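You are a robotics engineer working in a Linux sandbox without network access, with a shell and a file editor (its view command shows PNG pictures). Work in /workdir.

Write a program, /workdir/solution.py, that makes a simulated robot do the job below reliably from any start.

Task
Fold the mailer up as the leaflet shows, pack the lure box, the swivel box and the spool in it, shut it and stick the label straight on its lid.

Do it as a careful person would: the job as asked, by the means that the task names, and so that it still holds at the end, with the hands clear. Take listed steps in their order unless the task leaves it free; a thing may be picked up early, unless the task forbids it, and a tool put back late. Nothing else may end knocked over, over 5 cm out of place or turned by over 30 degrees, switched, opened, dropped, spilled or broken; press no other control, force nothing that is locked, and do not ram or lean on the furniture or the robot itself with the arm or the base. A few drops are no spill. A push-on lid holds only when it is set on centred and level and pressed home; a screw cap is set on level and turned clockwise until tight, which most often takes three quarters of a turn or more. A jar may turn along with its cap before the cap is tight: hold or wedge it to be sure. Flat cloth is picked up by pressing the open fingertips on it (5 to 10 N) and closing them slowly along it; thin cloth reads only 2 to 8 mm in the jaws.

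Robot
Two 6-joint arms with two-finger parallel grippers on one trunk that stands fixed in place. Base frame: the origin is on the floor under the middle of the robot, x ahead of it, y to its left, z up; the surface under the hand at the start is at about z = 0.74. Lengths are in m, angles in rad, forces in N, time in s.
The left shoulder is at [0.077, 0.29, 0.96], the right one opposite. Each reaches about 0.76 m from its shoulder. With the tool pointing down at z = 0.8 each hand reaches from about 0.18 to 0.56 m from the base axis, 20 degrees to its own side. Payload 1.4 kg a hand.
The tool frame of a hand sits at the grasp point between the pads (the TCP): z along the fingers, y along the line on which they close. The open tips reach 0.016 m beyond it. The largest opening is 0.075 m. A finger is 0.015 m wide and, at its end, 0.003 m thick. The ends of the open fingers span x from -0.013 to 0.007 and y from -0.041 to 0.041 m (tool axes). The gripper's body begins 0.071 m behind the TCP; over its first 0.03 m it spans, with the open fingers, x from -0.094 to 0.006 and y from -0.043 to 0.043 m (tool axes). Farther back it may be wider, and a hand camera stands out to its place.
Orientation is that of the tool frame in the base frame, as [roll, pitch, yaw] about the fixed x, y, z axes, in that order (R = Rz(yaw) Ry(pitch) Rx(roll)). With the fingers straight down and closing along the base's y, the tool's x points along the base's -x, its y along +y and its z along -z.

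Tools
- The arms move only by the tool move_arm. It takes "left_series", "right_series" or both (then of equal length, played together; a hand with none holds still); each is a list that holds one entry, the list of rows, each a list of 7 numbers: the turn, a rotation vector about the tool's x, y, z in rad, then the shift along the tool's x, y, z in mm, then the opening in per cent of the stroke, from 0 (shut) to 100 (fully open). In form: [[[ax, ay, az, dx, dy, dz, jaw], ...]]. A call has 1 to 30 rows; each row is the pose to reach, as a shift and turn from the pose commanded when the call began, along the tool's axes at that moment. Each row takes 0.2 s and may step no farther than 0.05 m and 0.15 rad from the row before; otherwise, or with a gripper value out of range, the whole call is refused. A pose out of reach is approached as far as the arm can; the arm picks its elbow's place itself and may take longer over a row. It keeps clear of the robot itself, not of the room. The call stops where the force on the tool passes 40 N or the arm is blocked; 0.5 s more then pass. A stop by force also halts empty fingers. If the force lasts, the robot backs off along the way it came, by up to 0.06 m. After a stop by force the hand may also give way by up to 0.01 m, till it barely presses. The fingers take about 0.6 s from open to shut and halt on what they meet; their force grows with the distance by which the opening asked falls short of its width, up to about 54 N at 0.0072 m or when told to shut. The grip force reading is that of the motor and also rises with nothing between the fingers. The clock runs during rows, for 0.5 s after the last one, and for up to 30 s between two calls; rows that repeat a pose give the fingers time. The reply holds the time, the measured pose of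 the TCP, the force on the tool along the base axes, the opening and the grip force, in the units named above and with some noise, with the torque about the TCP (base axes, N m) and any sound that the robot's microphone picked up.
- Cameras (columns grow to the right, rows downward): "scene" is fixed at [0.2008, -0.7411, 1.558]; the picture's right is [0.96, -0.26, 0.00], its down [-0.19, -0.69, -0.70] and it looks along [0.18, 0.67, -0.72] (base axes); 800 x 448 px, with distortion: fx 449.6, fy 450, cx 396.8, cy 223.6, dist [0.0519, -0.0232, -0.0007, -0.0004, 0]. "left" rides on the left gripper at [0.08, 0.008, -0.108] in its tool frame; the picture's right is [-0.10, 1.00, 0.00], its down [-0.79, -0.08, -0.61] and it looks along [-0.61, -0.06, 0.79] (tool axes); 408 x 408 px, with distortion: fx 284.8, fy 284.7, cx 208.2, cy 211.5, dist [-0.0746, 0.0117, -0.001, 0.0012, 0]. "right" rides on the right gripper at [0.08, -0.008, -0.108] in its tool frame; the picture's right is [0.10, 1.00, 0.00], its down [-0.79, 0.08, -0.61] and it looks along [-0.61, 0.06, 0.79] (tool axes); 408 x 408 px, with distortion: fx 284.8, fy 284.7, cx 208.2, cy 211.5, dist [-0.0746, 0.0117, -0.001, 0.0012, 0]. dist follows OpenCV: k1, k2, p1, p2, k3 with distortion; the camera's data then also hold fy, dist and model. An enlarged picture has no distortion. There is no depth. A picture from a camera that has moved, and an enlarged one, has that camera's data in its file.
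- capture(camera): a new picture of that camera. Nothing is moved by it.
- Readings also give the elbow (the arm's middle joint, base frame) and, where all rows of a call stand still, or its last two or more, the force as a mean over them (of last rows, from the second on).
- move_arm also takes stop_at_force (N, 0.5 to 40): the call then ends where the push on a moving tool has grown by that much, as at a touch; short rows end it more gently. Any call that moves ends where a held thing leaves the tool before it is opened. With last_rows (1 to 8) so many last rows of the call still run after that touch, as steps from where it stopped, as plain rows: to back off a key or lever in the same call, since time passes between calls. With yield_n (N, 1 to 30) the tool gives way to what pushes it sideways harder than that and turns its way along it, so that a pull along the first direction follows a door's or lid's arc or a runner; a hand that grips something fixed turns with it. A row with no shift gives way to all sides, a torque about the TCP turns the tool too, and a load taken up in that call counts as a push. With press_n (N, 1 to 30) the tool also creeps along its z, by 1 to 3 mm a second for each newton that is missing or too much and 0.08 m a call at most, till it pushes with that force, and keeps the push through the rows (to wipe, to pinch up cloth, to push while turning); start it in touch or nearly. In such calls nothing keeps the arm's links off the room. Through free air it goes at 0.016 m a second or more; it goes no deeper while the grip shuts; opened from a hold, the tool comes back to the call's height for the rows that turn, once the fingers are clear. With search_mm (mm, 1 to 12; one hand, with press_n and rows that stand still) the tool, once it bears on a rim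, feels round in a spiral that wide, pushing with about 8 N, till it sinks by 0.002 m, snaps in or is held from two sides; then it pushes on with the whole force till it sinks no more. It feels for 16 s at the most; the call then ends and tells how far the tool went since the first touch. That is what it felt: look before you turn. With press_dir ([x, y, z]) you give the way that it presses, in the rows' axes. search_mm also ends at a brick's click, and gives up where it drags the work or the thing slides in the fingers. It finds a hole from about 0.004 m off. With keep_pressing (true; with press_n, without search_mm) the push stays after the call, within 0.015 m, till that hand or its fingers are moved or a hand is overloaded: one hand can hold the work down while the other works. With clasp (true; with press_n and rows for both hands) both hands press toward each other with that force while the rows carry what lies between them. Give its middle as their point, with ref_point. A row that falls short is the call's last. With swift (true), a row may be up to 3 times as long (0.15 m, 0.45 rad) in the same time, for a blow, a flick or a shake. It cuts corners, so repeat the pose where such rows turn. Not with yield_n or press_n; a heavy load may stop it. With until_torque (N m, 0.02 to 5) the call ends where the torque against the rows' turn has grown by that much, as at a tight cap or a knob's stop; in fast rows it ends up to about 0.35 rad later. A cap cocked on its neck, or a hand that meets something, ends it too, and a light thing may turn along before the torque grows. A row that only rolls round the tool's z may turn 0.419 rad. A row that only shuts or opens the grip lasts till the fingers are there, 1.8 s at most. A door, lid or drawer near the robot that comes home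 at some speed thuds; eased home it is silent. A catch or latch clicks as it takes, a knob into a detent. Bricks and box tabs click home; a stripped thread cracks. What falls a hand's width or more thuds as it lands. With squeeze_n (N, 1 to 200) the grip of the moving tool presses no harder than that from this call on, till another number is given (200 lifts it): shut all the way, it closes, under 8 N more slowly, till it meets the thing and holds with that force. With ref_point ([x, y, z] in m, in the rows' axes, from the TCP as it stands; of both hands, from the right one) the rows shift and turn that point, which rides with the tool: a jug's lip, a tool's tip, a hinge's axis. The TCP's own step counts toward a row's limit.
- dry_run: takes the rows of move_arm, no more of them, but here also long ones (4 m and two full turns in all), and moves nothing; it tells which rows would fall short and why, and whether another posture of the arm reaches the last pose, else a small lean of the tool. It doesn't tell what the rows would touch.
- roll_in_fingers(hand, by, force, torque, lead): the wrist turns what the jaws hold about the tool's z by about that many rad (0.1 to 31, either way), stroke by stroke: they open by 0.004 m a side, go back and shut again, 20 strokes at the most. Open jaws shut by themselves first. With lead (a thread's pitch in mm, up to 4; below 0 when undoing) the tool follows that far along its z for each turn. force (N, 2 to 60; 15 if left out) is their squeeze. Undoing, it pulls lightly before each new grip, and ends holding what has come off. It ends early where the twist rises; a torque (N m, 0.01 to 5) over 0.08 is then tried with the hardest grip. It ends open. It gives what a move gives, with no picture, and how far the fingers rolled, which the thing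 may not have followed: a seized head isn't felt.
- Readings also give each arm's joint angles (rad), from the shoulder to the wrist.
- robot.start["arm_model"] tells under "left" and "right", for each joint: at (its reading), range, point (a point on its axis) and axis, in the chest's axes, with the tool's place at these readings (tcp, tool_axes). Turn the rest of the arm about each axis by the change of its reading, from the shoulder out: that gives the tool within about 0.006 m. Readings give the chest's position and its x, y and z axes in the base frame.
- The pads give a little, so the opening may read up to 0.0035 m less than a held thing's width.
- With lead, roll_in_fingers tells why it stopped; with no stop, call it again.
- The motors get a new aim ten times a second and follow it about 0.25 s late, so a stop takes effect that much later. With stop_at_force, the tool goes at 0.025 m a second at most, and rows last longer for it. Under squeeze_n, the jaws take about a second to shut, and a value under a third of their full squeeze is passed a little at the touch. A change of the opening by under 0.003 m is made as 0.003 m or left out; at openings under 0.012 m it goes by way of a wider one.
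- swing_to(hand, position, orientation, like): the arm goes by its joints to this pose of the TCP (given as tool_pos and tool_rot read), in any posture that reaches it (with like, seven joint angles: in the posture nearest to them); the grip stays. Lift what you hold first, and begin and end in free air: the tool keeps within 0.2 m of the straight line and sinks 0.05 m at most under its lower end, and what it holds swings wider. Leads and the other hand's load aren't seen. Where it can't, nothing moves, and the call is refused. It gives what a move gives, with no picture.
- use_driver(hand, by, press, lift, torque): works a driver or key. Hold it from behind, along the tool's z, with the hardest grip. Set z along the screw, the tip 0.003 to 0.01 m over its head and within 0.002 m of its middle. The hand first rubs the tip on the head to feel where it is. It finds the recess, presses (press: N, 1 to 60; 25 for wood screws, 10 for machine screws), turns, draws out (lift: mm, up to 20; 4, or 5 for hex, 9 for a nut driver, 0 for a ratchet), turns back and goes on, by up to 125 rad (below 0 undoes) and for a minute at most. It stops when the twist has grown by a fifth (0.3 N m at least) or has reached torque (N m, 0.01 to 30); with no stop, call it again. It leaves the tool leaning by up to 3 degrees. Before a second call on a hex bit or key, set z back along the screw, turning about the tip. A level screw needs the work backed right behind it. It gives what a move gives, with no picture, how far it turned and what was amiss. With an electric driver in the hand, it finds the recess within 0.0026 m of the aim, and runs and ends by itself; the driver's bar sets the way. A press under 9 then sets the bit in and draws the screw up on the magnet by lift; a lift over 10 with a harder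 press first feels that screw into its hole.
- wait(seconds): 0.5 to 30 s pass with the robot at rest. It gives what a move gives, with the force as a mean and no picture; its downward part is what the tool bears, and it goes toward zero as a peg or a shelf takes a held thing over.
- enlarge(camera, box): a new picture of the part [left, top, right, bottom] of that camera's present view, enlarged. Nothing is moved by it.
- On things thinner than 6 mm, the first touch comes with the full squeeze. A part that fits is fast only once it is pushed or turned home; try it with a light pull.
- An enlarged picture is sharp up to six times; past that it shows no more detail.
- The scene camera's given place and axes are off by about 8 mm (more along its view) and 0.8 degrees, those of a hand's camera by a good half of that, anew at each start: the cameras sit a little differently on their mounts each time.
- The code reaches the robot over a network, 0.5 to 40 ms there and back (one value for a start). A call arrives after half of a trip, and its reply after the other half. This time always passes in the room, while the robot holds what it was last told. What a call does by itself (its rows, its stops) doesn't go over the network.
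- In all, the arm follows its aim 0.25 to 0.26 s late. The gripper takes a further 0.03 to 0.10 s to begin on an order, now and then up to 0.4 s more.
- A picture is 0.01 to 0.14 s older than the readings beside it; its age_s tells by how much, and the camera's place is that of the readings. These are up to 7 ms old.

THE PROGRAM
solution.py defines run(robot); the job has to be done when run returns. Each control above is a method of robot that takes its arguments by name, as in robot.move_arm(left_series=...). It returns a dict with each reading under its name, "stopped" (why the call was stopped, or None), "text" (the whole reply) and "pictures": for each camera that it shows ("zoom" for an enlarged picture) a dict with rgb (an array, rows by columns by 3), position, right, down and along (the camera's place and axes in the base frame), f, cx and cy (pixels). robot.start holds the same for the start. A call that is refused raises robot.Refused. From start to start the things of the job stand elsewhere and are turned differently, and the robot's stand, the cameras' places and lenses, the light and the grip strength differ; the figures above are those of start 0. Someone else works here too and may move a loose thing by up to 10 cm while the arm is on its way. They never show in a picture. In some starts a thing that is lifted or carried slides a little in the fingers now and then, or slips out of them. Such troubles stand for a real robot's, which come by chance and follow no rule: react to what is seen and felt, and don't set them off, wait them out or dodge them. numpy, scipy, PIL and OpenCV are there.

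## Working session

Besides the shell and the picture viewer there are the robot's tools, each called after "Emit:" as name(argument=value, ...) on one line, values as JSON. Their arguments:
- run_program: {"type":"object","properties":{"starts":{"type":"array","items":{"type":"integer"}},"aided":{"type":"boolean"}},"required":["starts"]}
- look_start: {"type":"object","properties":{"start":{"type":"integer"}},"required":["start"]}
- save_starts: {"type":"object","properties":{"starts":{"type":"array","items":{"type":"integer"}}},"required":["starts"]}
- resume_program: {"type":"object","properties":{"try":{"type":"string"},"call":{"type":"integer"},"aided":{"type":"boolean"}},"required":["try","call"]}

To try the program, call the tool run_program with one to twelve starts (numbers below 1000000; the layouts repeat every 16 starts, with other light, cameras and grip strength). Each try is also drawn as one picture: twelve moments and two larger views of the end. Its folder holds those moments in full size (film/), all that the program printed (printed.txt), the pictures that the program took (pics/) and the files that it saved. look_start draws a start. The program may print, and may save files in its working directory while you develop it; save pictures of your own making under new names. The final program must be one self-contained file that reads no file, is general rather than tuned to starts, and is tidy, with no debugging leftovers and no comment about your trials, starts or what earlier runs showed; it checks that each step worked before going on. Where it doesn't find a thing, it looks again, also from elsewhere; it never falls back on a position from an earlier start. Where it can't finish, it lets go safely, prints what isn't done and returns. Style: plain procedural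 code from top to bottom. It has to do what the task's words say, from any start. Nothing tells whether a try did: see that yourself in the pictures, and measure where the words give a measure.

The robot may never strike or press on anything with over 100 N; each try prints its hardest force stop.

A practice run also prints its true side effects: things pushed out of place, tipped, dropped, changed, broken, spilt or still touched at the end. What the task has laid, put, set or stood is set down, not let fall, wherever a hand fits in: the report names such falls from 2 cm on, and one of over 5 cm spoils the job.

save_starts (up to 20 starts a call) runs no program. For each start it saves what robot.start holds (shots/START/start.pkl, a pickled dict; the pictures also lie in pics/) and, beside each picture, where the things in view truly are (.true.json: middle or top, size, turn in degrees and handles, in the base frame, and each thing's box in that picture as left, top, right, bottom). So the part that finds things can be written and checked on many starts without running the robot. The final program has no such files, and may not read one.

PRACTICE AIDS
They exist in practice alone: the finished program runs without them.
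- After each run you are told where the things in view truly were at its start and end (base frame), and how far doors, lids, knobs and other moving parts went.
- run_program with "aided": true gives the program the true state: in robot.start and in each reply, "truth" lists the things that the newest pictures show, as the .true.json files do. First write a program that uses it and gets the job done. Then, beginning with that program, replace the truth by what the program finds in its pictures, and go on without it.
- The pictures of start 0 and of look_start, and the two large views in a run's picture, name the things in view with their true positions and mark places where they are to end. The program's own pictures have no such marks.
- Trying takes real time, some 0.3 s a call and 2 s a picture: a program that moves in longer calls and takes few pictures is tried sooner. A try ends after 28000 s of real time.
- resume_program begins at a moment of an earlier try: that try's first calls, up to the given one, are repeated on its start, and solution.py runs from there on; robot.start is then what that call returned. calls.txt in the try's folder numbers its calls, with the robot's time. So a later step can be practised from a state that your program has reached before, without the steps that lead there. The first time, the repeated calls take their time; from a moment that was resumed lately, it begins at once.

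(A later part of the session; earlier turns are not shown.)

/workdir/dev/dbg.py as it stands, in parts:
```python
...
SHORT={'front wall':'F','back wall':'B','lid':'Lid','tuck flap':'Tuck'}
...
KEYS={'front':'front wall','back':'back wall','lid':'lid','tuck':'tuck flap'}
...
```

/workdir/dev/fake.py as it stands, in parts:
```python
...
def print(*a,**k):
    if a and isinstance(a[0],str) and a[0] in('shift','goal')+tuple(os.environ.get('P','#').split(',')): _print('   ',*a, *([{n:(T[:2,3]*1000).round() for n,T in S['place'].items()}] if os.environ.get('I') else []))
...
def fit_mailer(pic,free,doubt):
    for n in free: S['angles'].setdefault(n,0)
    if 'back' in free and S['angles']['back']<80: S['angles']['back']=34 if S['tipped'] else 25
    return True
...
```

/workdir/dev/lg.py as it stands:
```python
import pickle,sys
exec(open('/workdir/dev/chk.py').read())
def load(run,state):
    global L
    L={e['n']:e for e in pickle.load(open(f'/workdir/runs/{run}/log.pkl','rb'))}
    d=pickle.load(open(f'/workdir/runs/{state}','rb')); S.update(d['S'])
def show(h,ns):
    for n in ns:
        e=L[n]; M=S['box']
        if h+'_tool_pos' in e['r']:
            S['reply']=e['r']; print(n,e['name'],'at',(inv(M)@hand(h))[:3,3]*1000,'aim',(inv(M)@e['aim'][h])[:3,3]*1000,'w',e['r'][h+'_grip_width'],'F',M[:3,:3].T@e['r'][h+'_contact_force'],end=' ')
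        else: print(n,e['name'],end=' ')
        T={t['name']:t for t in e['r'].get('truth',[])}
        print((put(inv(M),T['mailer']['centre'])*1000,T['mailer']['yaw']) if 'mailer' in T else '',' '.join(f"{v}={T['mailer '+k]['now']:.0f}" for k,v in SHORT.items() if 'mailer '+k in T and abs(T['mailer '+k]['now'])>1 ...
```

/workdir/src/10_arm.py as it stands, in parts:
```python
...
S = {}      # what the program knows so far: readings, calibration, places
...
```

```bash
cd /workdir; ls runs | tail -30 | tr '\n' ' '; echo; sed -n '/^== pack/,$p' runs/072_start7/out.txt | cut -c1-250; ls runs/072_start7 | tr '\n' ' '; cat dev/mont.py
```

```text
067_start14 067_start15 067_start4 067_start6 067_start9 068_start0 068_start10 068_start7 069_start0 070_start0 071_start0 071_start1 071_start12 071_start13 071_start2 071_start3 071_start6 071_start7 072_start0 072_start1 072_start10 072_start12 072_start13 072_start14 072_start2 072_start3 072_start5 072_start6 072_start7 072_start8 
== pack 295 589
  [297] look l 0.98 M(385,-6,-91) err(-1,0,-0.9) 
shift left [382.  -2.] -102.0 ease 6 23
  [307] look r 0.94 M(383,-1,-102) err(1,1,-0.2) B=91/90
[312] wing: M(389,-10,742,y-103,t0) F=90 B~=90 Lid=2 Tuck=-2 lfe=89 lbe=89 lO=90 lT=83 lI=96 rfe~=89 rbe~=89 rO~=90 rT=80 rI~=100 rW=164
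[ 2.5  0.7 -3.1] 0.0164
  [315] look r 0.92 M(383,-2,-102) err(-0,1,0.3) B=91/90 rW=68/80
  [321] look r 0.94 M(384,-1,-103) err(1,0,0.6) 
shift right [383.  -2.] -96.00000000000001 ease 10 36
  [331] look l 0.94 M(379,-3,-96) err(-1,0,-1.1) B=92/90
[336] wing: M(385,-10,741,y-97,t0) F=90 B~=90 Lid=3 Tuck=-1 lfe~=89 lbe~=89 lO~=90 lT=83 lI~=96 lW=166 rfe=89 rbe=89 rO=90 rT=79 rI=100 rW~=80
[ 2.1 -0.8 -2.2] 0.0166
  [339] look l 0.92 M(379,-3,-96) err(-1,0,-0.4) B=91/90 lW=56/91
== W 340 678
shift right [439. -34.] -70.0 ease -20 20
== wings 346 691
  [348] look r 0.95 M(441,-28,-71) err(2,-1,0.2) Lid=-1/3
[352] held: M(447,-39,742,y-72,t0) F=90 B=90 Lid=3 Tuck=-2 lfe~=89 lbe~=89 lO~=90 lT~=83 lI~=97 lW~=91 rfe=89 rbe=89 rO=90 rT=86 rI=93 rW=80
[ 0.1 -3.6 -5.3]
  [354] look l 0.98 M(443,-31,-71) err(-2,-0,-0.5) Lid=-1/3 Tuck=2/-2
[358] pinched: M(446,-39,742,y-72,t0) F=90 B=90 Lid=2 Tuck=-2 lfe~=89 lbe~=89 lO~=90 lT~=83 lI~=97 lW=91 rfe=89 rbe~=89 rO=90 rT=89 rI=90 rW=80
[ 1.2 -1.  -1. ] 0.0021
[360] tuck: M(448,-40,742,y-72,t0) F=90 B~=90 Lid=7 Tuck=76 lfe~=89 lbe~=89 lO~=90 lT=83 lI~=97 lW=91 rfe=90 rbe~=89 rO=90 rT=90 rI=89 rW=80
76 [2.6 1.9 0.8]
  [367] look l 0.97 M(444,-31,-71) err(-1,-1,0.0) Lid=4/6 Tuck=37/38
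== T 370 730
  [372] look l 1.00 M(446,-32,-71) err(-2,-2,-0.1) Lid=3/6 Tuck=38/38
[376] in: M(441,-44,744,y-72,t3) F=90 B=91 Lid=19 Tuck=147 lfe~=89 lbe~=89 lO=90 lT=82 lI=97 lW=91 rfe~=89 rbe~=89 rO~=90 rT=95 rI~=89 rW=79
[-2.6 13.4 13.7] 0.0395
[379] hooked: M(428,-48,750,y-73,t10) F=90 B=91 Lid=9 Tuck=78 lfe=89 lbe~=89 lO=90 lT=82 lI=97 lW=91 rfe~=89 rbe~=89 rO~=90 rT~=95 rI~=89 rW=79
[-1.3  1.8  2.4] 0.071
  [382] look l 0.60 M(430,-39,-61) err(-6,-14,-9.3) Lid=20/6 Tuck=60/74
  [384] look l 0.25 M(447,-31,-42) err(-17,-28,-27.7) Lid=42/6 Tuck=31/74
  [386] look l 0.37 M(405,-42,-78) err(0,10,8.3) Lid=-9/6 Tuck=21/74
FAILED shut the mailer does not look as it should ['shut_lid:1763', 'look:1010']
[389] fail: M(420,-49,741,y-71,t0) F~=90 B~=91 Lid=6 Tuck=74 lfe~=89 lbe~=89 lO=90 lT=82 lI~=97 lW=91 rfe=89 rbe~=89 rO=90 rT=95 rI=85 rW=79
calls.txt film film.png log.pkl look068.jpg look068.pkl look078.jpg look078.pkl look087.jpg look087.pkl look097.jpg look097.pkl look109.jpg look109.pkl look118.jpg look118.pkl look132.jpg look132.pkl look147.jpg look147.pkl look160.jpg look160.pkl look175.jpg look175.pkl look197.jpg look197.pkl look210.jpg look210.pkl look231.jpg look231.pkl look240.jpg look240.pkl look297.jpg look297.pkl look307.jpg look307.pkl look315.jpg look315.pkl look321.jpg look321.pkl look331.jpg look331.pkl look339.jpg look339.pkl look348.jpg look348.pkl look354.jpg look354.pkl look367.jpg look367.pkl look372.jpg look372.pkl look382.jpg look382.pkl look384.jpg look384.pkl look386.jpg look386.pkl out.txt pics printed.txt s362_tuck.png s377_in.png s387_fail.png s388_fail.jpg s389_fail.jpg solution.py state_E2.pkl state_H1.pkl state_H2.pkl state_P.pkl state_T.pkl state_V.pkl state_W.pkl state_cal.pkl state_fold.pkl state_pack.pkl state_ready.pkl state_slid.pkl state_wings.pkl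 import sys, cv2, numpy as np, glob, os
def mont(files, out, cols=4, w=None):
    ims=[cv2.imread(f) if isinstance(f,str) else f for f in files]
    if w: ims=[cv2.resize(i,(w,int(i.shape[0]*w/i.shape[1])),interpolation=cv2.INTER_AREA if i.shape[1]>w else cv2.INTER_CUBIC) for i in ims]
    H=max(i.shape[0] for i in ims); W=max(i.shape[1] for i in ims)
    rows=(len(ims)+cols-1)//cols
    o=np.zeros((rows*H,cols*W,3),np.uint8)
    for k,i in enumerate(ims):
        y,x=k//cols*H,k%cols*W
        o[y:y+i.shape[0],x:x+i.shape[1]]=i
        if isinstance(files[k],str): cv2.putText(o,os.path.basename(files[k])[:-4],(x+3,y+14),0,0.5,(0,255,255),1)
    cv2.imwrite(out,o)
if __name__=='__main__':
    mont(sys.argv[4:],sys.argv[1],int(sys.argv[2]),int(sys.argv[3]) or None)
```

```bash
cd /workdir; python3 dev/mont.py v/a.png 2 640 runs/072_start7/s362_tuck.png runs/072_start7/s377_in.png runs/072_start7/s387_fail.png runs/072_start7/look372.jpg; cat > /tmp/a.py <<'E'
exec(open('/workdir/dev/lg.py').read())
load('072_start7','072_start7/state_T.pkl'); show('left',range(370,381))
E
python3 /tmp/a.py | cut -c1-260; head -3 runs/069_start0/calls.txt runs/070_start0/calls.txt | cut -c1-200; cat dev/e41.py; ls runs/070_start0 runs/069_start0 | head -60 | tr '\n' ' '
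```

```text
370 move_arm at [-199.7  -70.6  290.6] aim [-199.3  -68.4  290. ] w 0.0746 F [ 0.5 -1.1 -1.6] (array([9.7, 1.2, 1. ]), -72.0) F=90 Tuck=38 lT=83 lW=91 rfe=89 rO=90 rT=90 rI=89 rW=80
371 move_arm at [-200.3  -67.1  288.8] aim [-199.2  -65.   290.1] w 0.0746 F [-0.4 -2.9 -3.4] (array([9.7, 1.2, 1. ]), -72.0) F=90 Tuck=38 lT=83 lW=91 rfe=89 rO=90 rT=90 rI=89 rW=80
372 capture (array([9.7, 1.2, 1. ]), -72.0) Tuck=38 lT=83 lW=91 rfe=89 rbe=89 rO=90 rT=90 rI=89 rW=80
373 move_arm at [-12.1  55.7 246.1] aim [-13.4  56.1 250.5] w 0.0697 F [-6.  -2.8 -3.3] (array([9.7, 1.2, 1. ]), -72.0) B=90 Lid=6 Tuck=38 lT=83 lI=97 lW=91 rfe=89 rT=90 rW=80
374 move_arm at [-16.8  53.2 207.3] aim [-13.4  56.1 210.5] w 0.0697 F [5.8 5.  2.2] (array([9.7, 1.2, 1. ]), -72.0) F=90 B=90 Lid=6 Tuck=38 lO=90 lT=83 lI=97 lW=91 rT=90 rW=80
375 move_arm at [-10.5  -1.3 108.6] aim [-13.2 -13.6  95.5] w 0.0395 F [-0.8  2.9  7.9] (array([11.3, -6.7,  4. ]), -72.0) F=90 B=91 Lid=19 Tuck=146 lO=90 lT=82 lI=97 lW=91 rT=95 rW=79
376 capture (array([11.3, -6.7,  4. ]), -72.0) F=90 B=91 Lid=19 Tuck=147 lO=90 lT=82 lI=97 lW=91 rT=95 rW=79
377 enlarge (array([11.3, -6.7,  4. ]), -72.0) F=90 B=91 Lid=19 Tuck=147 lfe=89 lO=90 lT=82 lI=97 lW=91 rW=79
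378 move_arm at [-12.5 -29.6 107.4] aim [-13.2 -30.1 106. ] w 0.071 F [ 1.5  1.7 -1.6] (array([ 10.9, -20.3,  10. ]), -73.0) F=90 B=91 Lid=9 Tuck=78 lfe=89 lO=90 lT=82 lI=97 lW=91 rW=79
379 capture (array([ 10.9, -20.3,  10. ]), -73.0) F=90 B=91 Lid=9 Tuck=78 lfe=89 lO=90 lT=82 lI=97 lW=91 rW=79
380 move_arm at [-20.8 -42.1 165.1] aim [-25.9 -41.1 160.8] w 0.071 F [-1.8  0.3 -1.3] (array([  9.2, -28.2,   1. ]), -71.0) F=90 B=91 Lid=6 Tuck=74 lfe=89 lO=90 lT=82 lI=97 lW=91 rW=79
==> runs/069_start0/calls.txt <==
1 3.2 s move_arm
2 3.2 s dry_run
3 3.2 s dry_run

==> runs/070_start0/calls.txt <==
1 3.2 s move_arm
2 3.2 s dry_run
3 3.2 s dry_run
LABELS = {1: (0.341, -0.488, -94.0), 2: (0.647, -0.343, -63.0), 3: (0.536, -0.369, -104.0), 4: (0.421, -0.354, -108.0), 5: (0.396, -0.54, -66.0), 6: (0.357, -0.345, -123.0), 7: (0.435, -0.435, -57.0), 8: (0.548, -0.396, -98.0), 9: (0.435, -0.378, -94.0), 10: (0.347, -0.492, -93.0), 11: (0.515, -0.387, -68.0), 12: (0.492, -0.314, -64.0), 13: (0.33, -0.387, -100.0), 14: (0.408, -0.506, -80.0), 15: (0.34, -0.455, -109.0)}
def run(robot):
    def body():
        begin(Spy(robot))
        play({h: arc(h, S['aim'][h], parked(h)) for h in HANDS})
        def okay(t): return '.' if 'every row' in t else ('b' if 'body' in t else 'a' if 'other arm' in t else 'r')
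        for k,(x,y,w) in LABELS.items():
            L=flat(x,y,np.radians(w),FEEDER_TOP); s=''
            for dip in (35,45,55):
                s+=f' dip{dip}:'
                for a in range(2,63,10):
                    T=label_pinch(L,a,dip,5); Ps=[raised(backed(T,40),40),backed(T,28),T,raised(T,110)]
                    r=min(np.degrees(room('right',P)) for P in Ps)
                    s+=' %s%2.0f'%(okay(dry({'right':Ps})),r) if r>0 else '  - '
            print(k,s)
        def od(h,T,F):
            q=joints_for(h,T); return forward(h,q+sag(h,q,np.array(F,float)))
        for x,y,w in [(458,-53,-92),(426,-64,-100)]:
            S['box']=flat(x/1000,y/1000,np.radians(w),TABLE+0.06)
            for X,hd in ((42,178),(70,170)):
              R=od('right',at('right',[X,102,2],hd,44),[0,0,-18]); travel('right',R)
              for dx in (0,36):
                out=[]
                for a in (0,25,45,65):
                    L=shifted(at_front_edge(a),along('left',dx/1000*EX))
                    t=dry({'left':[L]}); out.append(t.replace('\n',' ')[30:120] if 'every row' not in t else 'ok')
                print(y,X,dx,out)
    guarded(body,400)
runs/069_start0: calls.txt film film.png log.pkl pics printed.txt solution.py  runs/070_start0: calls.txt film film.png log.pkl pics printed.txt solution.py 
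```

View /workdir/v/a.png

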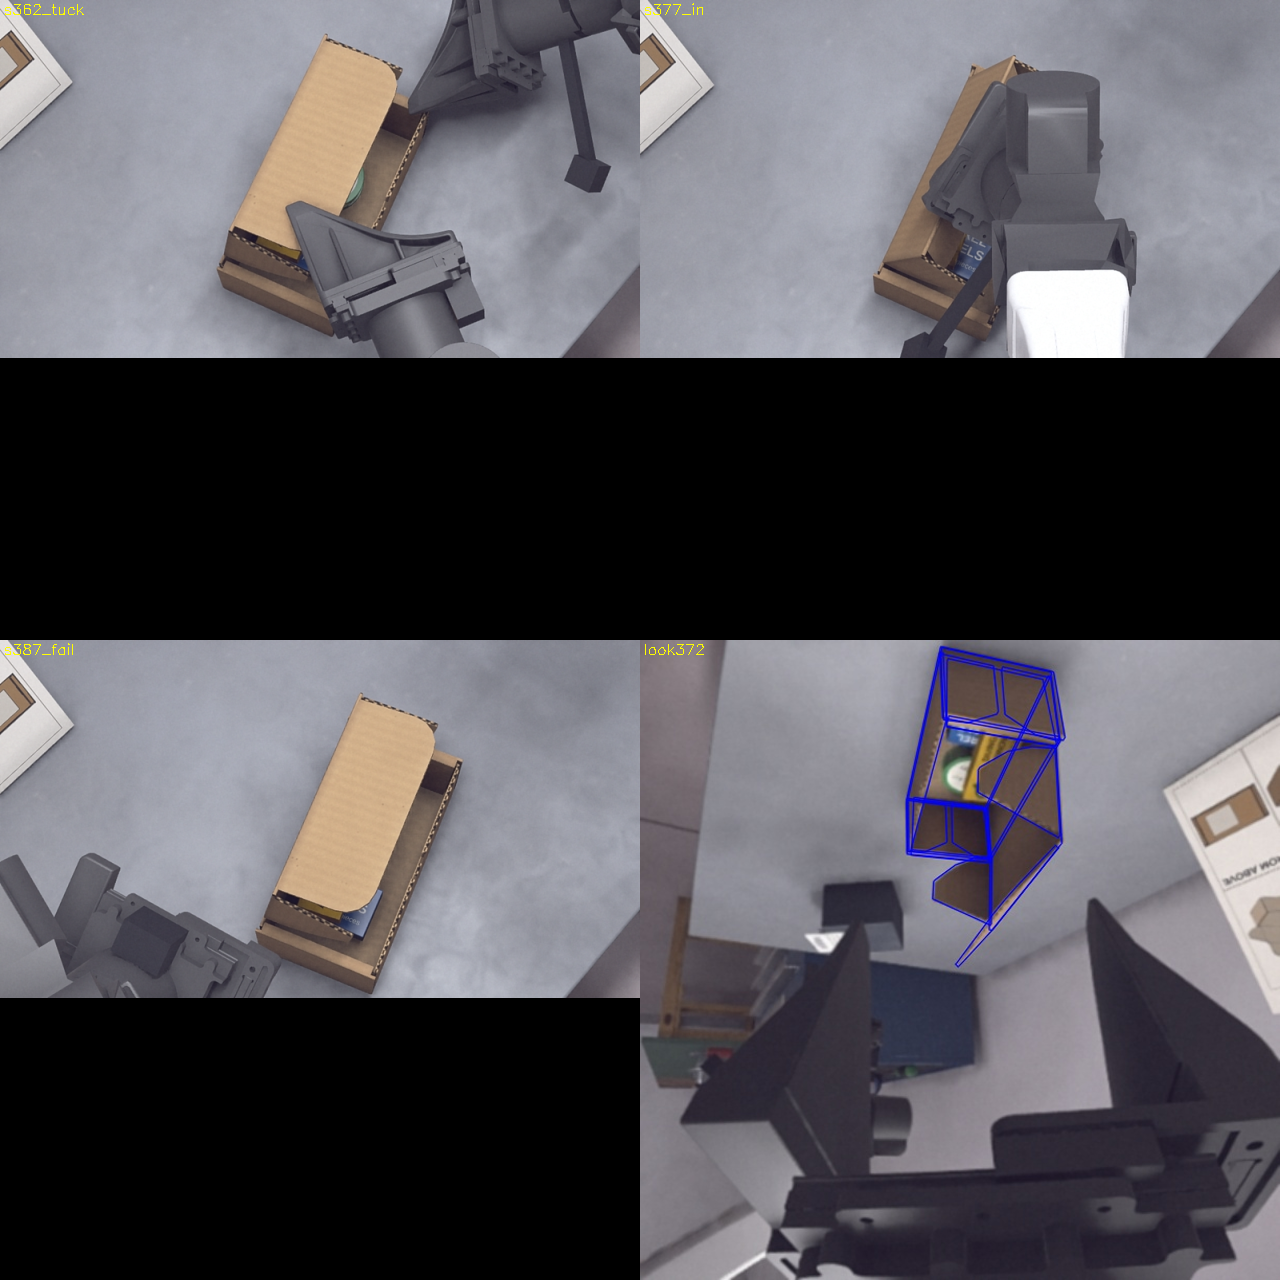

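```bash
cd /workdir; cat > /tmp/a.py <<'E'
import pickle,glob,numpy as np
for run in sorted(glob.glob('/workdir/runs/0[4-7]*_start*')):
    try: L=pickle.load(open(run+'/log.pkl','rb'))
    except Exception: continue
    for w in ('left','right'):
        seq=[(e['n'],t['now']) for e in L for t in e['r'].get('truth',[]) if t['name']==f'mailer {w} lid wing']
        out=[];last=None
        for n,a in seq:
            if last is None or abs(a-last)>0.8: out.append(f'{n}:{a:.0f}'); last=a
        if any(a>100 for _,a in seq): print(run[-11:],w,' '.join(o for o in out if float(o.split(':')[1])>30)[:200])
E
python3 /tmp/a.py; sed -n '/^== pack/,$p' runs/072_start13/out.txt | cut -c1-250
```

```text
/049_start0 left 201:168 204:172 206:96
/049_start0 right 183:169 186:172 188:97 190:98 191:97 192:130 193:104 204:105 208:98 209:96
/062_start0 right 248:165 251:89 253:91 254:89
/063_start0 left 267:165 270:88
/063_start0 right 248:165 251:89
/071_start0 left 354:165 357:86 362:165 365:87 370:166 373:96
/071_start0 right 226:43 314:164 317:86 322:165 325:94 330:164 333:96
072_start13 left 301:166 304:90 309:165 312:94 317:166 320:97
072_start13 right 200:38 277:164 280:79
/072_start7 left 334:166 337:91
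/072_start7 right 233:39 310:164 313:80
== pack 265 528
  [267] look l 0.95 M(446,20,-103) err(-2,0,-0.2) 
shift left [445.7  20. ] -103.45889328286556 ease 23 23
  [274] look r 0.90 M(446,22,-104) err(-1,1,0.4) B=91/89
[279] wing: M(453,38,741,y-102,t0) F=90 B~=89 Lid=3 Tuck=-1 lfe=89 lbe=89 lO=90 lT=83 lI=96 rfe~=89 rbe~=89 rO~=90 rT=82 rI~=97 rW=164
[ 4.6 -1.9 -3.3] 0.0163
  [282] look r 0.89 M(445,21,-104) err(-2,1,0.4) B=91/89 rW=62/79
  [288] look r 0.95 M(446,22,-104) err(-1,-0,0.5) 
shift right [445.  22.] -92.0 ease -68 32
  [298] look l 0.94 M(444,22,-93) err(-2,-0,0.0) B=91/90
[303] wing: M(450,39,741,y-91,t0) F=90 B~=90 Lid=1 Tuck=-2 lfe~=89 lbe~=89 lO~=90 lT=82 lI~=97 lW=166 rfe=89 rbe=89 rO=90 rT=82 rI=98 rW~=79
[ 4.  -0.2 -1.9] 0.0146
  [306] look l 0.92 M(445,21,-93) err(-2,-2,0.0) B=92/89 lW=38/90
[311] wing: M(450,39,741,y-91,t0) F=90 B~=89 Lid=2 lfe~=89 lbe~=89 lO~=90 lT=82 lI~=97 lW=165 rfe=89 rbe=89 rO=90 rT=82 rI=98 rW~=79
[ 4.3 -2.4 -2.2] 0.0158
  [314] look l 0.92 M(445,22,-93) err(-2,-2,0.0) B=92/90 lW=37/94
[319] wing: M(451,38,742,y-91,t0) F=90 B~=90 Lid=2 lfe~=89 lbe~=89 lO~=90 lT=82 lI~=97 lW=166 rfe=89 rbe=89 rO=90 rT=81 rI=98 rW~=79
[ 3.1 -1.  -1.6] 0.0158
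  [322] look l 0.91 M(445,21,-93) err(-2,-1,0.1) B=92/90 lW=37/97
FAILED wings a wing does not stay folded ['fold_wings:1730']
[326] fail: M(451,38,742,y-91,t0) F=90 B=90 Lid=4 lfe=89 lbe~=89 lO~=90 lT~=82 lI=97 lW~=97 rfe=89 rbe~=89 rO=90 rT=81 rI=98 rW=79
```

```bash
cd /workdir; cat src/20_cam.py; sed -n 1,75p src/30_blank.py
```

```text
# ---------------------------------------------------------------- the hands' cameras

def nominal_mount(s):
    along = unit([-0.6086, -0.0602 * s, 0.7912])
    right = unit(np.cross([-0.7875, -0.0775 * s, -0.6114], along))
    return frame([0.08, 0.0078 * s, -0.1238], np.c_[right, np.cross(along, right), along])


def block(xs, ys, zs):
    return np.array([[x, y, z] for x in xs for y in ys for z in zs]) / 1000


MOUNT = {h: nominal_mount(SIDE[h]) for h in HANDS}
TIP_MARKS = np.array([[0.0064, -0.039, -0.0032], [0.0064, 0.039, -0.0032]])     # open fingertips, as pictured
FINGER = np.vstack([block((-6, 7), (0, 3), (0,)), block((-100, 7), (0, 25), (-76, -90))])
GRIPPER = [block((-100, 8), (-48, 48), (-126, -78)), block((-82, -6), (-38, 38), (-260, -126)),
           block((0, 103), (-25, 25), (-150, -112))]
# The table top, seen from above, in cells.
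CELL = 0.004
GRID = np.stack(np.meshgrid(np.arange(0.1, 1, CELL), np.arange(-0.8, 0.8, CELL), TABLE, indexing='ij'), -1)[:, :, 0]


def place_camera(pic):
    """Give the picture its camera's calibrated pose."""
    h = pic['camera']
    pic['hand'] = forward(h, pic['q'] + S['offset'][h])
    pic['T'] = pic['hand'] @ S['mount'][h]
    return pic


def picture(h):
    """A picture from this hand, with its brightness, its tints against the grey table, and what the hands hide."""
    pic = dict(S['robot'].capture(camera=h)['pictures'][h], camera=h)
    axes = Rot.from_matrix(np.c_[pic['right'], pic['down'], pic['along']]).as_matrix()
    pic['q'] = joints_for(h, frame(pic['position'], axes) @ inv(MOUNT[h])) - PLAY * S['way'][h]
    place_camera(pic)
    parts = []
    for k, T in ((h, pic['hand']), (OTHER[h], hand(OTHER[h]))):
        finger = FINGER + [0, S['reply'][k + '_grip_width'] / 2, 0]
        parts += [put(T, X) for X in [finger, finger * [1, -1, 1]] + GRIPPER[:1 if k == h else 3]]
    pic['hidden'] = grown(shade(pic, [X for X in parts if put(inv(pic['T']), X)[:, 2].min() > 0.01]), 6)
    return tint(pic)


def tint(pic):
    rgb = cv2.GaussianBlur(pic['rgb'].astype(np.float32), (0, 0), 0.8) + 1
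    if pic['camera'] not in S['grey']:
        plain = rgb[(pic['hidden'] == 0) & (np.abs(np.log(rgb[..., 0] / rgb[..., 2])) < 0.2)]
        S['grey'][pic['camera']] = np.median(plain[plain[:, 1] > np.median(plain[:, 1])], 0)
    r, g, b = np.log(rgb / S['grey'][pic['camera']]).transpose(2, 0, 1)
    pic.update(light=(r + g + b) / 3, red=r - b, green=g - (r + b) / 2)
    return pic


def project(pic, X, T=None):
    T = pic['T'] if T is None else T
    d = (np.asarray(X) - T[:3, 3]) @ T[:3, :3]
    depth = np.maximum(d[..., 2], 1e-3)
    x, y = d[..., 0] / depth, d[..., 1] / depth
    k1, k2, p1, p2 = pic['dist'][:4]
    r2 = np.minimum(x * x + y * y, 1.5)
    f = 1 + k1 * r2 + k2 * r2 * r2
    x, y = x * f + 2 * p1 * x * y + p2 * (r2 + 2 * x * x), y * f + p1 * (r2 + 2 * y * y) + 2 * p2 * x * y
    return np.stack([pic['cx'] + pic['f'] * x, pic['cy'] + pic['fy'] * y], -1)


def unproject(pic, uv, z):
    """The points at height z that show at these pixels."""
    K = np.array([[pic['f'], 0, pic['cx']], [0, pic['fy'], pic['cy']], [0, 0, 1]])
    rays = cv2.undistortPoints(np.reshape(uv, (-1, 1, 2)).astype(float), K, np.array(pic['dist'], float))[:, 0]
    rays = np.c_[rays, np.ones(len(rays))] @ pic['T'][:3, :3].T
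    return pic['T'][:3, 3] + rays * (z - pic['T'][2, 3]) / np.minimum(rays[:, 2:], -0.05)


def sample(image, uv):
    uv = np.clip(uv, -9, 9999).astype(np.float32)
    if uv.ndim == 2:
        return sample(image, uv[None])[0]
    return cv2.remap(image, uv[..., 0], uv[..., 1], cv2.INTER_LINEAR, borderMode=cv2.BORDER_REPLICATE)


def in_sight(pic, uv, border=3):
    return (uv.min(-1) > border) & (uv.max(-1) < len(pic['rgb']) - 1 - border) & (sample(pic['hidden'], uv) == 0)


def overhead(pic, image):
    """An image laid out on the table's cells; 0 where those are not in sight."""
    uv = project(pic, GRID)
    return sample(image.astype(np.float32), uv) * in_sight(pic, uv)


def cells(X):
    """Where points of the room lie in an overhead image."""
    return ((np.asarray(X) - GRID[0, 0]) / CELL)[..., 1::-1]


def filled(shape, point_sets):
    """A mask of the convex hulls of these sets of pixels."""
    mask = np.zeros(shape[:2], np.uint8)
    for uv in point_sets:
        cv2.fillConvexPoly(mask, cv2.convexHull(np.int32(8 * np.clip(uv, -9999, 9999))), 1, shift=3)
    return mask


def shade(pic, solids):
    return filled(pic['rgb'].shape, [project(pic, X) for X in solids])


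def distances(mask):
    """How far (pixels) each pixel is from the mask."""
    return cv2.distanceTransform(np.uint8(mask == 0), cv2.DIST_L2, 5)


def grown(mask, by):
    return np.uint8(distances(mask) <= by)


def find_steps(image, uv, normal, reach):
    """Along each normal, where the image drops most: the places and the drops."""
    s = np.arange(-reach - 1, reach + 1.1, 0.5)
    profile = sample(image, uv[:, None] + s[None, :, None] * normal[:, None])
    drop = profile[:, :-2] - profile[:, 2:]
    i, k = np.arange(len(uv)), drop[:, 1:-1].argmax(1) + 1
    a, b, c = drop[i, k - 1], drop[i, k], drop[i, k + 1]
    d = s[k + 1] + np.clip(0.25 * (a - c) / np.minimum(a - 2 * b + c, -1e-3), -0.5, 0.5)
    return uv + d[:, None] * normal, np.where((b >= a) & (b >= c), b, 0)


def outline(pic, solids):
    """Points on the outline of convex solids, as weights on their corners, and the outward normals in the picture."""
    uv, first, spots = project(pic, np.vstack(solids)), 0, []
    for solid in solids:
        ring = first + cv2.convexHull(np.float32(uv[first:first + len(solid)]), returnPoints=False).ravel()
        first += len(solid)
        for i, j in zip(ring, np.roll(ring, -1)):
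            n = int(min(np.linalg.norm(uv[j] - uv[i]), 400) / 4 + 0.5)
            spots += [(i, j, (k + 0.5) / n) for k in range(n)]
    i, j, t = map(np.array, zip(*spots))
    weights = np.eye(len(uv))[i] * (1 - t[:, None]) + np.eye(len(uv))[j] * t[:, None]
    normal = (uv[j] - uv[i])[:, ::-1] * [1, -1] / np.linalg.norm(uv[j] - uv[i], axis=1)[:, None]
    outside = sample(shade(pic, solids), weights @ uv + 2.5 * normal) == 0
    return weights[outside], normal[outside]


def fit_shape(pic, image, model, guess, spread, reaches=(9, 5, 3)):
    """Fit the outline of model(figures), a list of convex solids, to where the image drops from 1 to 0.
    Returns the figures and the share of the outline in sight that is matched."""
    guess, figures, share = np.array(guess, float), np.array(guess, float), 0
    for reach in reaches:
        weights, normal = outline(pic, model(figures))
        edge, drop = find_steps(image, project(pic, weights @ np.vstack(model(figures))), normal, reach)
        seen = in_sight(pic, edge) & in_sight(pic, edge + 3 * normal)
        ok = seen & (drop > 0.1)
        if ok.sum() < 12:
            return figures, 0
        weights, normal, edge = weights[ok], normal[ok], edge[ok]
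        fit = least_squares(lambda v: np.r_[np.sum((project(pic, weights @ np.vstack(model(v))) - edge) * normal, 1),
                                            (v - guess) / spread],
                            figures, loss='cauchy', f_scale=reach / 3, x_scale=spread, max_nfev=6)
        figures, share = fit.x, np.sum(np.abs(fit.fun[:ok.sum()]) < 2) / seen.sum()
    return figures, share


def view_pose(h, target, heading, lean, roll, distance, up=0.1):
    """The hand's pose at which the target shows above the fingertips: `up` from the picture's middle, as a slope."""
    T = pointing([0, 0, 0], heading, lean, roll)
    return shifted(T, target - put(T @ MOUNT[h], distance * unit([0, -up, 1])))


# ---------------------------------------------------------------- the flat blank, and calibration on it
# The mailer's frame: origin on the table under the middle of its floor, x to its right, y toward its lid.

CARD = 0.003
HALF_OUTLINE = [
    (0, -109.6), (5.5, -111), (9.6, -115), (11.1, -120.5), (90.3, -120.5), (90.3, -118.7), (108.6, -117.3),
    (133.2, -102.5), (133.2, -55), (129.3, -51), (100, -49), (166.9, -49), (166.9, -44.7), (244.2, -41.7),
    (244.2, -10.5), (247, -8), (247, 8), (244.2, 10.5), (244.2, 41.7), (166.9, 44.7), (166.9, 49), (100, 49),
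    (129.3, 51), (133.2, 55), (133.2, 102.5), (108.6, 117.3), (90.3, 118.7), (92.1, 124.6), (102.9, 127.8),
    (113.9, 133.3), (123.4, 139.9), (138.2, 153.7), (146, 163), (146, 183.5), (82.6, 206.3), (82.6, 213.3),
    (77.4, 213.3), (77.4, 258.5), (76.2, 265.3), (72, 272.7), (64, 278.4), (55.7, 280)]
OUTLINE = np.array([(x, y, 0) for x, y in HALF_OUTLINE] + [(-x, y, 0) for x, y in HALF_OUTLINE[:0:-1]]) / 1000


def blank_edges():
    """Points along the top of the blank's edge, its slits left out, and the edge's direction at each."""
    P, D = [], []
    for a, b in zip(OUTLINE, np.roll(OUTLINE, -1, 0)):
        length = np.linalg.norm(b - a) - 0.004
        n = max(1, int(length / 0.006)) if length > 0.001 else 0
        P += [a + unit(b - a) * (0.002 + (k + 0.5) / n * length) + CARD * UP for k in range(n)]
        D += [unit(b - a)] * n
    x, y = np.abs(P)[:, 0], np.array(P)[:, 1]
    slit = (x < 0.137) & (np.abs(np.abs(y) - 0.05) < 0.004) | (x < 0.1) & (np.abs(y - 0.122) < 0.006)
    return np.array(P)[~slit], np.array(D)[~slit]


EDGE, EDGE_WAY = blank_edges()


def card_in(pic):
    """An image that is 1 on card and 0 on grey things."""
    return np.clip(pic['red'] / 0.3 - 0.1, 0, 1) * np.clip(3 - pic['green'] / 0.1, 0, 1)


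def find_blank(pics, yaws):
    """The blank's rough place, or None."""
    evidence = np.clip(sum(overhead(pic, 2 * card_in(pic) - 1) for pic in pics), -1, 1)
    found = []
    for yaw in yaws:
        shape = np.zeros((151, 151), np.float32)
        cv2.fillPoly(shape, [np.int32((OUTLINE @ turn(2, yaw).T)[:, 1::-1] / CELL + 75.5)], 1)
        match = cv2.filter2D(evidence, -1, shape / shape.sum(), borderType=cv2.BORDER_CONSTANT)
        found.append((match.max(), *GRID.reshape(-1, 3)[match.argmax(), :2], yaw))
    return flat(*max(found)[1:]) if max(found)[0] > 0.2 else None


def fit_blank(pic, M):
    """Match the outline of the blank, which lies roughly at M, in one picture whose camera's pose is in doubt."""
    M = find_blank([pic], yaw_of(M) + np.radians(np.arange(-12, 13, 4)))
    if M is None:
        return None
    tan = cv2.GaussianBlur(pic['rgb'][..., 0].astype(np.float32) - pic['rgb'][..., 2], (0, 0), 0.7)
    C = inv(M) @ pic['T']
    for reach in (16, 10, 5, 3):
        uv = project(pic, EDGE, C)
        n = (project(pic, EDGE + 0.001 * EDGE_WAY, C) - uv)[:, ::-1] * [-1, 1]
        n /= np.linalg.norm(n, axis=1)[:, None] + 1e-9
        e, drop = find_steps(tan, uv, n, reach)
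        ok = in_sight(pic, e) & (drop > 5)
        if ok.sum() < 50:
            return None
        fit = least_squares(lambda v: np.r_[np.sum((project(pic, EDGE[ok], C @ small(v)) - e[ok]) * n[ok], 1), 20 * v],
                            np.zeros(6), loss='cauchy', f_scale=max(0.4, reach / 8), x_scale=[0.01] * 3 + [0.003] * 3,
                            max_nfev=12)
        C = C @ small(fit.x)
    good = np.flatnonzero(ok)[np.abs(fit.fun[:-6]) < 0.8]
    if len(good) < max(60, 0.7 * ok.sum()):
        return None
    return dict(pic=pic, P=EDGE[good[::3]], e=e[good[::3]], n=n[good[::3]])


def clear_way(h, path, floor):
```

```bash
cd /workdir; cat > /tmp/a.py <<'E'
exec(open('/workdir/dev/chk.py').read())
import glob
report_fit=lambda *a:None
ims=[]
for f in sorted(glob.glob('/workdir/runs/07[12]_start*/look*.pkl')):
    pic,free,st,t=pickle.load(open(f,'rb'))
    if max(t.get(('wing',1),0),t.get(('wing',-1),0))<60 or t.get('tuck',0)>60: continue
    S.update(st); S['angles']=dict(st['angles'])
    fr=['lid','tuck']
    for s in (-1,1):
        if t[('wing',s)]>60: S['angles'][('wing',s)]=87; fr.append(('wing',s))
    ok=fit_mailer(pic,fr,1)
    print(f[14:],pic['camera'],ok,' '.join(f"{SHORT[KEYS[k]]}={S['angles'][k]:.0f}/{t[k]:.0f}" for k in fr))
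    if '072_start7' in f and f[-7:-4] in ('315','331','339','348'):
        im=cv2.resize(pic['rgb'],None,fx=1.5,fy=1.5)[...,::-1].copy(); ims.append(im)
cv2.imwrite('/workdir/v/a.png',np.vstack([np.hstack(ims[:2]),np.hstack(ims[2:])]))
E
python3 /tmp/a.py; grep -n "SIZES" src/35_things.py | head -3
```

```text
071_start0/look319.pkl right True Lid=-0/3 Tuck=0/-2 rW=64/86
071_start0/look327.pkl right True Lid=0/3 Tuck=0/-1 rW=62/94
071_start0/look335.pkl right True Lid=0/3 Tuck=-1/-2 rW=64/96
071_start0/look341.pkl right True Lid=-1/2 Tuck=0/-2 rW=56/96
071_start0/look351.pkl left True Lid=-1/2 Tuck=-0/-2 rW=87/96
071_start0/look359.pkl left True Lid=-1/2 Tuck=2/-2 lW=72/86 rW=87/96
071_start0/look367.pkl left True Lid=-0/2 Tuck=1/-2 lW=76/87 rW=87/96
071_start0/look375.pkl left True Lid=-0/2 Tuck=2/-2 lW=80/96 rW=89/96
071_start0/look384.pkl left True Lid=1/3 Tuck=2/-2 lW=87/96 rW=103/96
071_start0/look395.pkl left False Lid=6/24 Tuck=35/-0 lW=87/96 rW=87/95
071_start0/look397.pkl left False Lid=6/24 Tuck=35/-0 lW=87/96 rW=87/95
071_start0/look409.pkl left True Lid=55/52 Tuck=103/2 lW=87/96 rW=86/95
072_start13/look282.pkl right True Lid=-0/3 Tuck=3/-1 rW=72/79
072_start13/look288.pkl right True Lid=-1/3 Tuck=4/-1 rW=70/79
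072_start13/look298.pkl left True Lid=1/3 Tuck=-2/-1 rW=87/79
072_start13/look306.pkl left True Lid=1/4 Tuck=1/-2 lW=46/90 rW=89/79
072_start13/look314.pkl left True Lid=0/4 Tuck=2/-0 lW=42/94 rW=85/79
072_start13/look322.pkl left True Lid=0/4 Tuck=2/0 lW=43/97 rW=87/79
072_start7/look315.pkl right True Lid=0/2 Tuck=0/-2 rW=69/80
072_start7/look321.pkl right True Lid=0/2 Tuck=-1/-1 rW=57/80
072_start7/look331.pkl left True Lid=1/3 Tuck=-0/-1 rW=87/80
072_start7/look339.pkl left True Lid=-1/3 Tuck=2/-1 lW=65/91 rW=87/80
072_start7/look348.pkl right True Lid=-1/3 Tuck=2/-2 lW=95/91 rW=74/80
072_start7/look354.pkl left True Lid=-1/3 Tuck=2/-2 lW=75/91 rW=92/80
072_start7/look367.pkl left True Lid=4/6 Tuck=37/38 lW=49/91 rW=92/80
072_start7/look372.pkl left True Lid=3/6 Tuck=38/38 lW=50/91 rW=89/80
5:SIZES = {'swivel box': (60, 42, 16), 'spool': (54, 54, 17), 'lure box': (95, 36, 17), 'label': (76, 66, 0.1)}
16:    length, width, height = SIZES[name]
49:        corners = cv2.boxPoints(cv2.minAreaRect(np.float32(unproject(pic, uv, z + SIZES[name][2] / 2000)[:, :2])))
```

View /workdir/v/a.png

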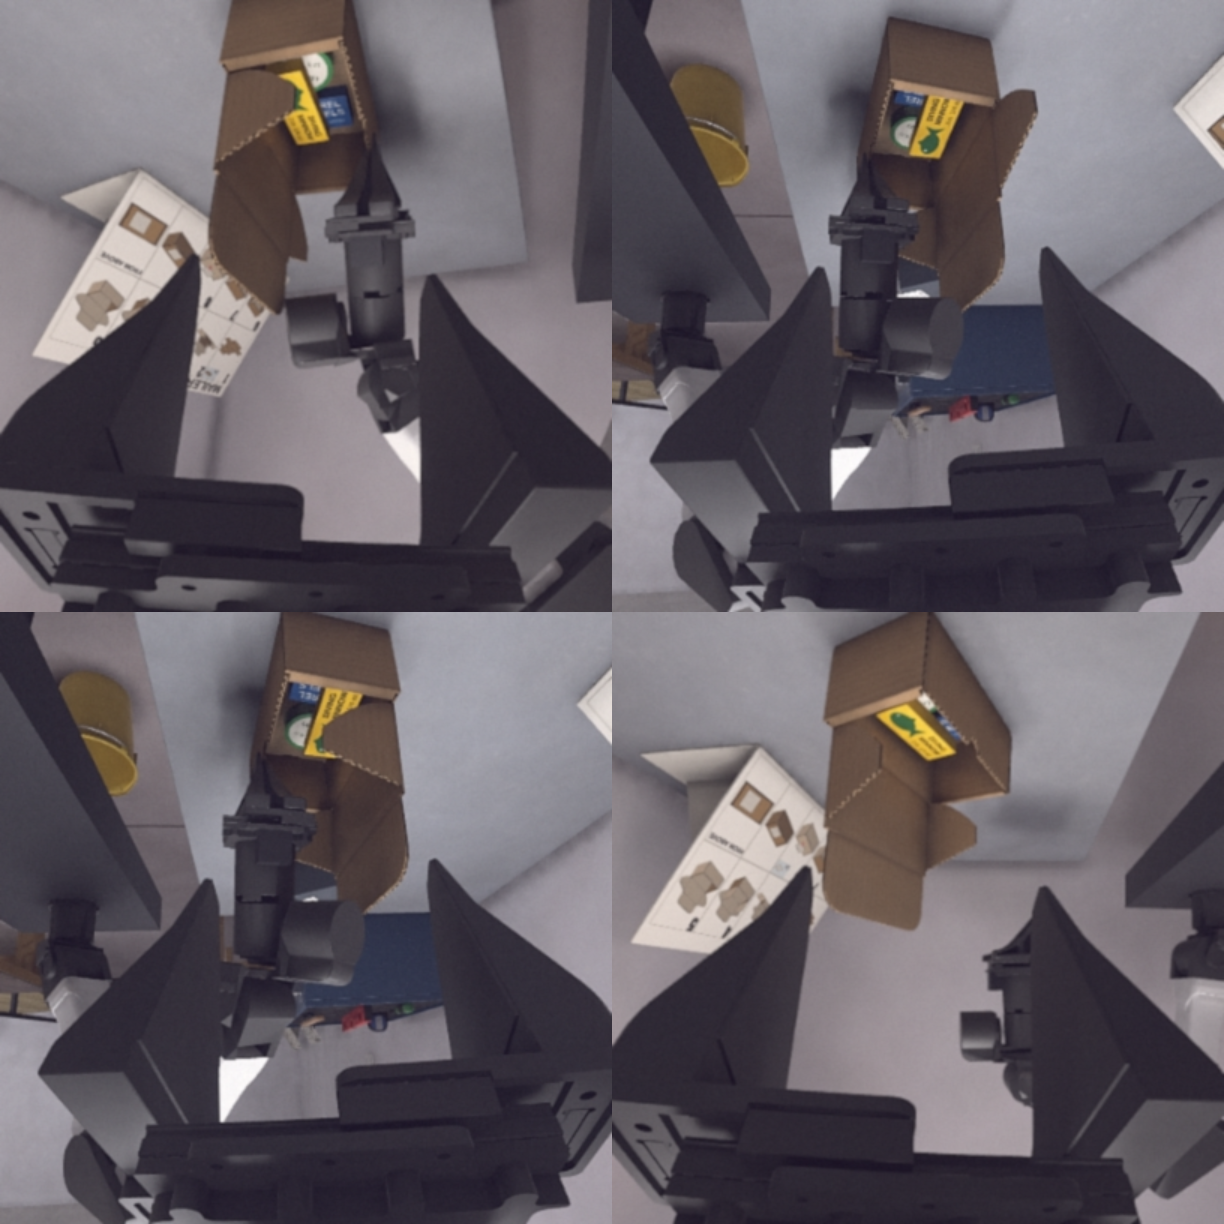

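```bash
cd /workdir; for k in 1 14; do echo "--- $k"; sed -n '/^== fold/,$p' runs/072_start$k/out.txt | cut -c1-230; done; echo; grep -h -E "pick|packed" runs/072_start{7,13}/out.txt | cut -c1-200; grep -h "  !" runs/072_start13/out.txt | cut -c1-200; ls runs/072_start14/*fail* runs/072_start1/*fail*
```

```text
--- 1
== fold 244 482
  pick swivel box (34, 0, 0) felt -2.907336131689471 width 0.0 [ 1.  -4.8  1.3]
  pick swivel box (11, 0, 0) felt -4.2726379654057745 width 0.0414 [ 1.2 -3.5  0.6]
  ! 286 stopped in row 7 (left hand): the force on the tool passed its limit at 40 N (the readings are from after the stop); the commanded pose is now the measured one []
FAILED pack a move was cut short ['packing:1967', 'pack:1603', 'pick:1056', 'go:893', 'need:889']
[293] fail: M(404,-38,741,y-104,t0) F~=90 B~=91 Tuck~=-1 lfe=89 lbe=89 lO=90 lT=81 lI=98 rfe~=89 rbe~=89 rO=90 rT=81 rI=98 rW=18
--- 14
== fold 258 494
  pick swivel box (34, 0, 0) felt -2.456647048393652 width 0.0414 [ 0.3 -4.3  1.5]
  packed swivel box 1218
  pick spool (34, 0, 0) felt -1.5914805855723424 width 0.0527 [-1.1  0.3  2.5]
  packed spool 619
FAILED pack the lure box could not be packed ['packing:1967', 'pack:1614']
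[321] fail: M(481,-77,741,y-97,t0) F~=90 B~=90 Lid~=2 Tuck~=-1 lfe~=89 lbe~=89 lO=90 lT=83 lI=96 rfe=89 rbe~=89 rO=90 rT=82 rI=98 rW=21

  pick swivel box (34, 0, 0) felt -0.0747501261971717 width 0.0413 [-2.1  2.3  2.5]
  pick swivel box (34, 0, 0) felt -0.6475833741209591 width 0.0413 [ 1.3 -1.3  2.1]
  packed swivel box 382
  pick spool (34, 0, 0) felt 0.38089166789257334 width 0.0528 [-1.7  1.5  7. ]
  packed spool 634
  pick lure box (22, 0, 0) felt -1.2722122356597598 width 0.0348 [ 0.2 -3.1  1.9]
  packed lure box 1482
  pick spool (34, 0, 0) felt 0.8995933249114119 width 0.0528 [-0.1  0.9  3.6]
  pick swivel box (22, 0, 0) felt -1.4040678697598796 width 0.0412 [ 0.  -3.   3.3]
  packed swivel box 916
  pick spool (34, 0, 0) felt 0.8831764548630261 width 0.0526 [-0.6 -0.8  1.8]
  packed spool 594
  pick lure box (11, 0, 0) felt -2.5153201796795877 width 0.0346 [-1.1 -1.3  1.5]
  packed lure box 1109
  ! 158 stopped in row 15 (left hand): the held thing left the tool; the commanded pose is now the measured one []
  ! 159 stopped (left hand): the held thing left the tool; the commanded pose is now the measured one []
  ! 165 None ['heard: click']
  ! 192 None ['heard: click']
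  ! 257 stopped in row 2 (left hand): the force on the tool passed its limit at 40 N (the readings are from after the stop); the commanded pose is now the measured one []
runs/072_start1/s291_fail.png
runs/072_start1/s292_fail.jpg
runs/072_start1/s293_fail.jpg
runs/072_start14/s319_fail.png
runs/072_start14/s320_fail.jpg
runs/072_start14/s321_fail.jpg
```

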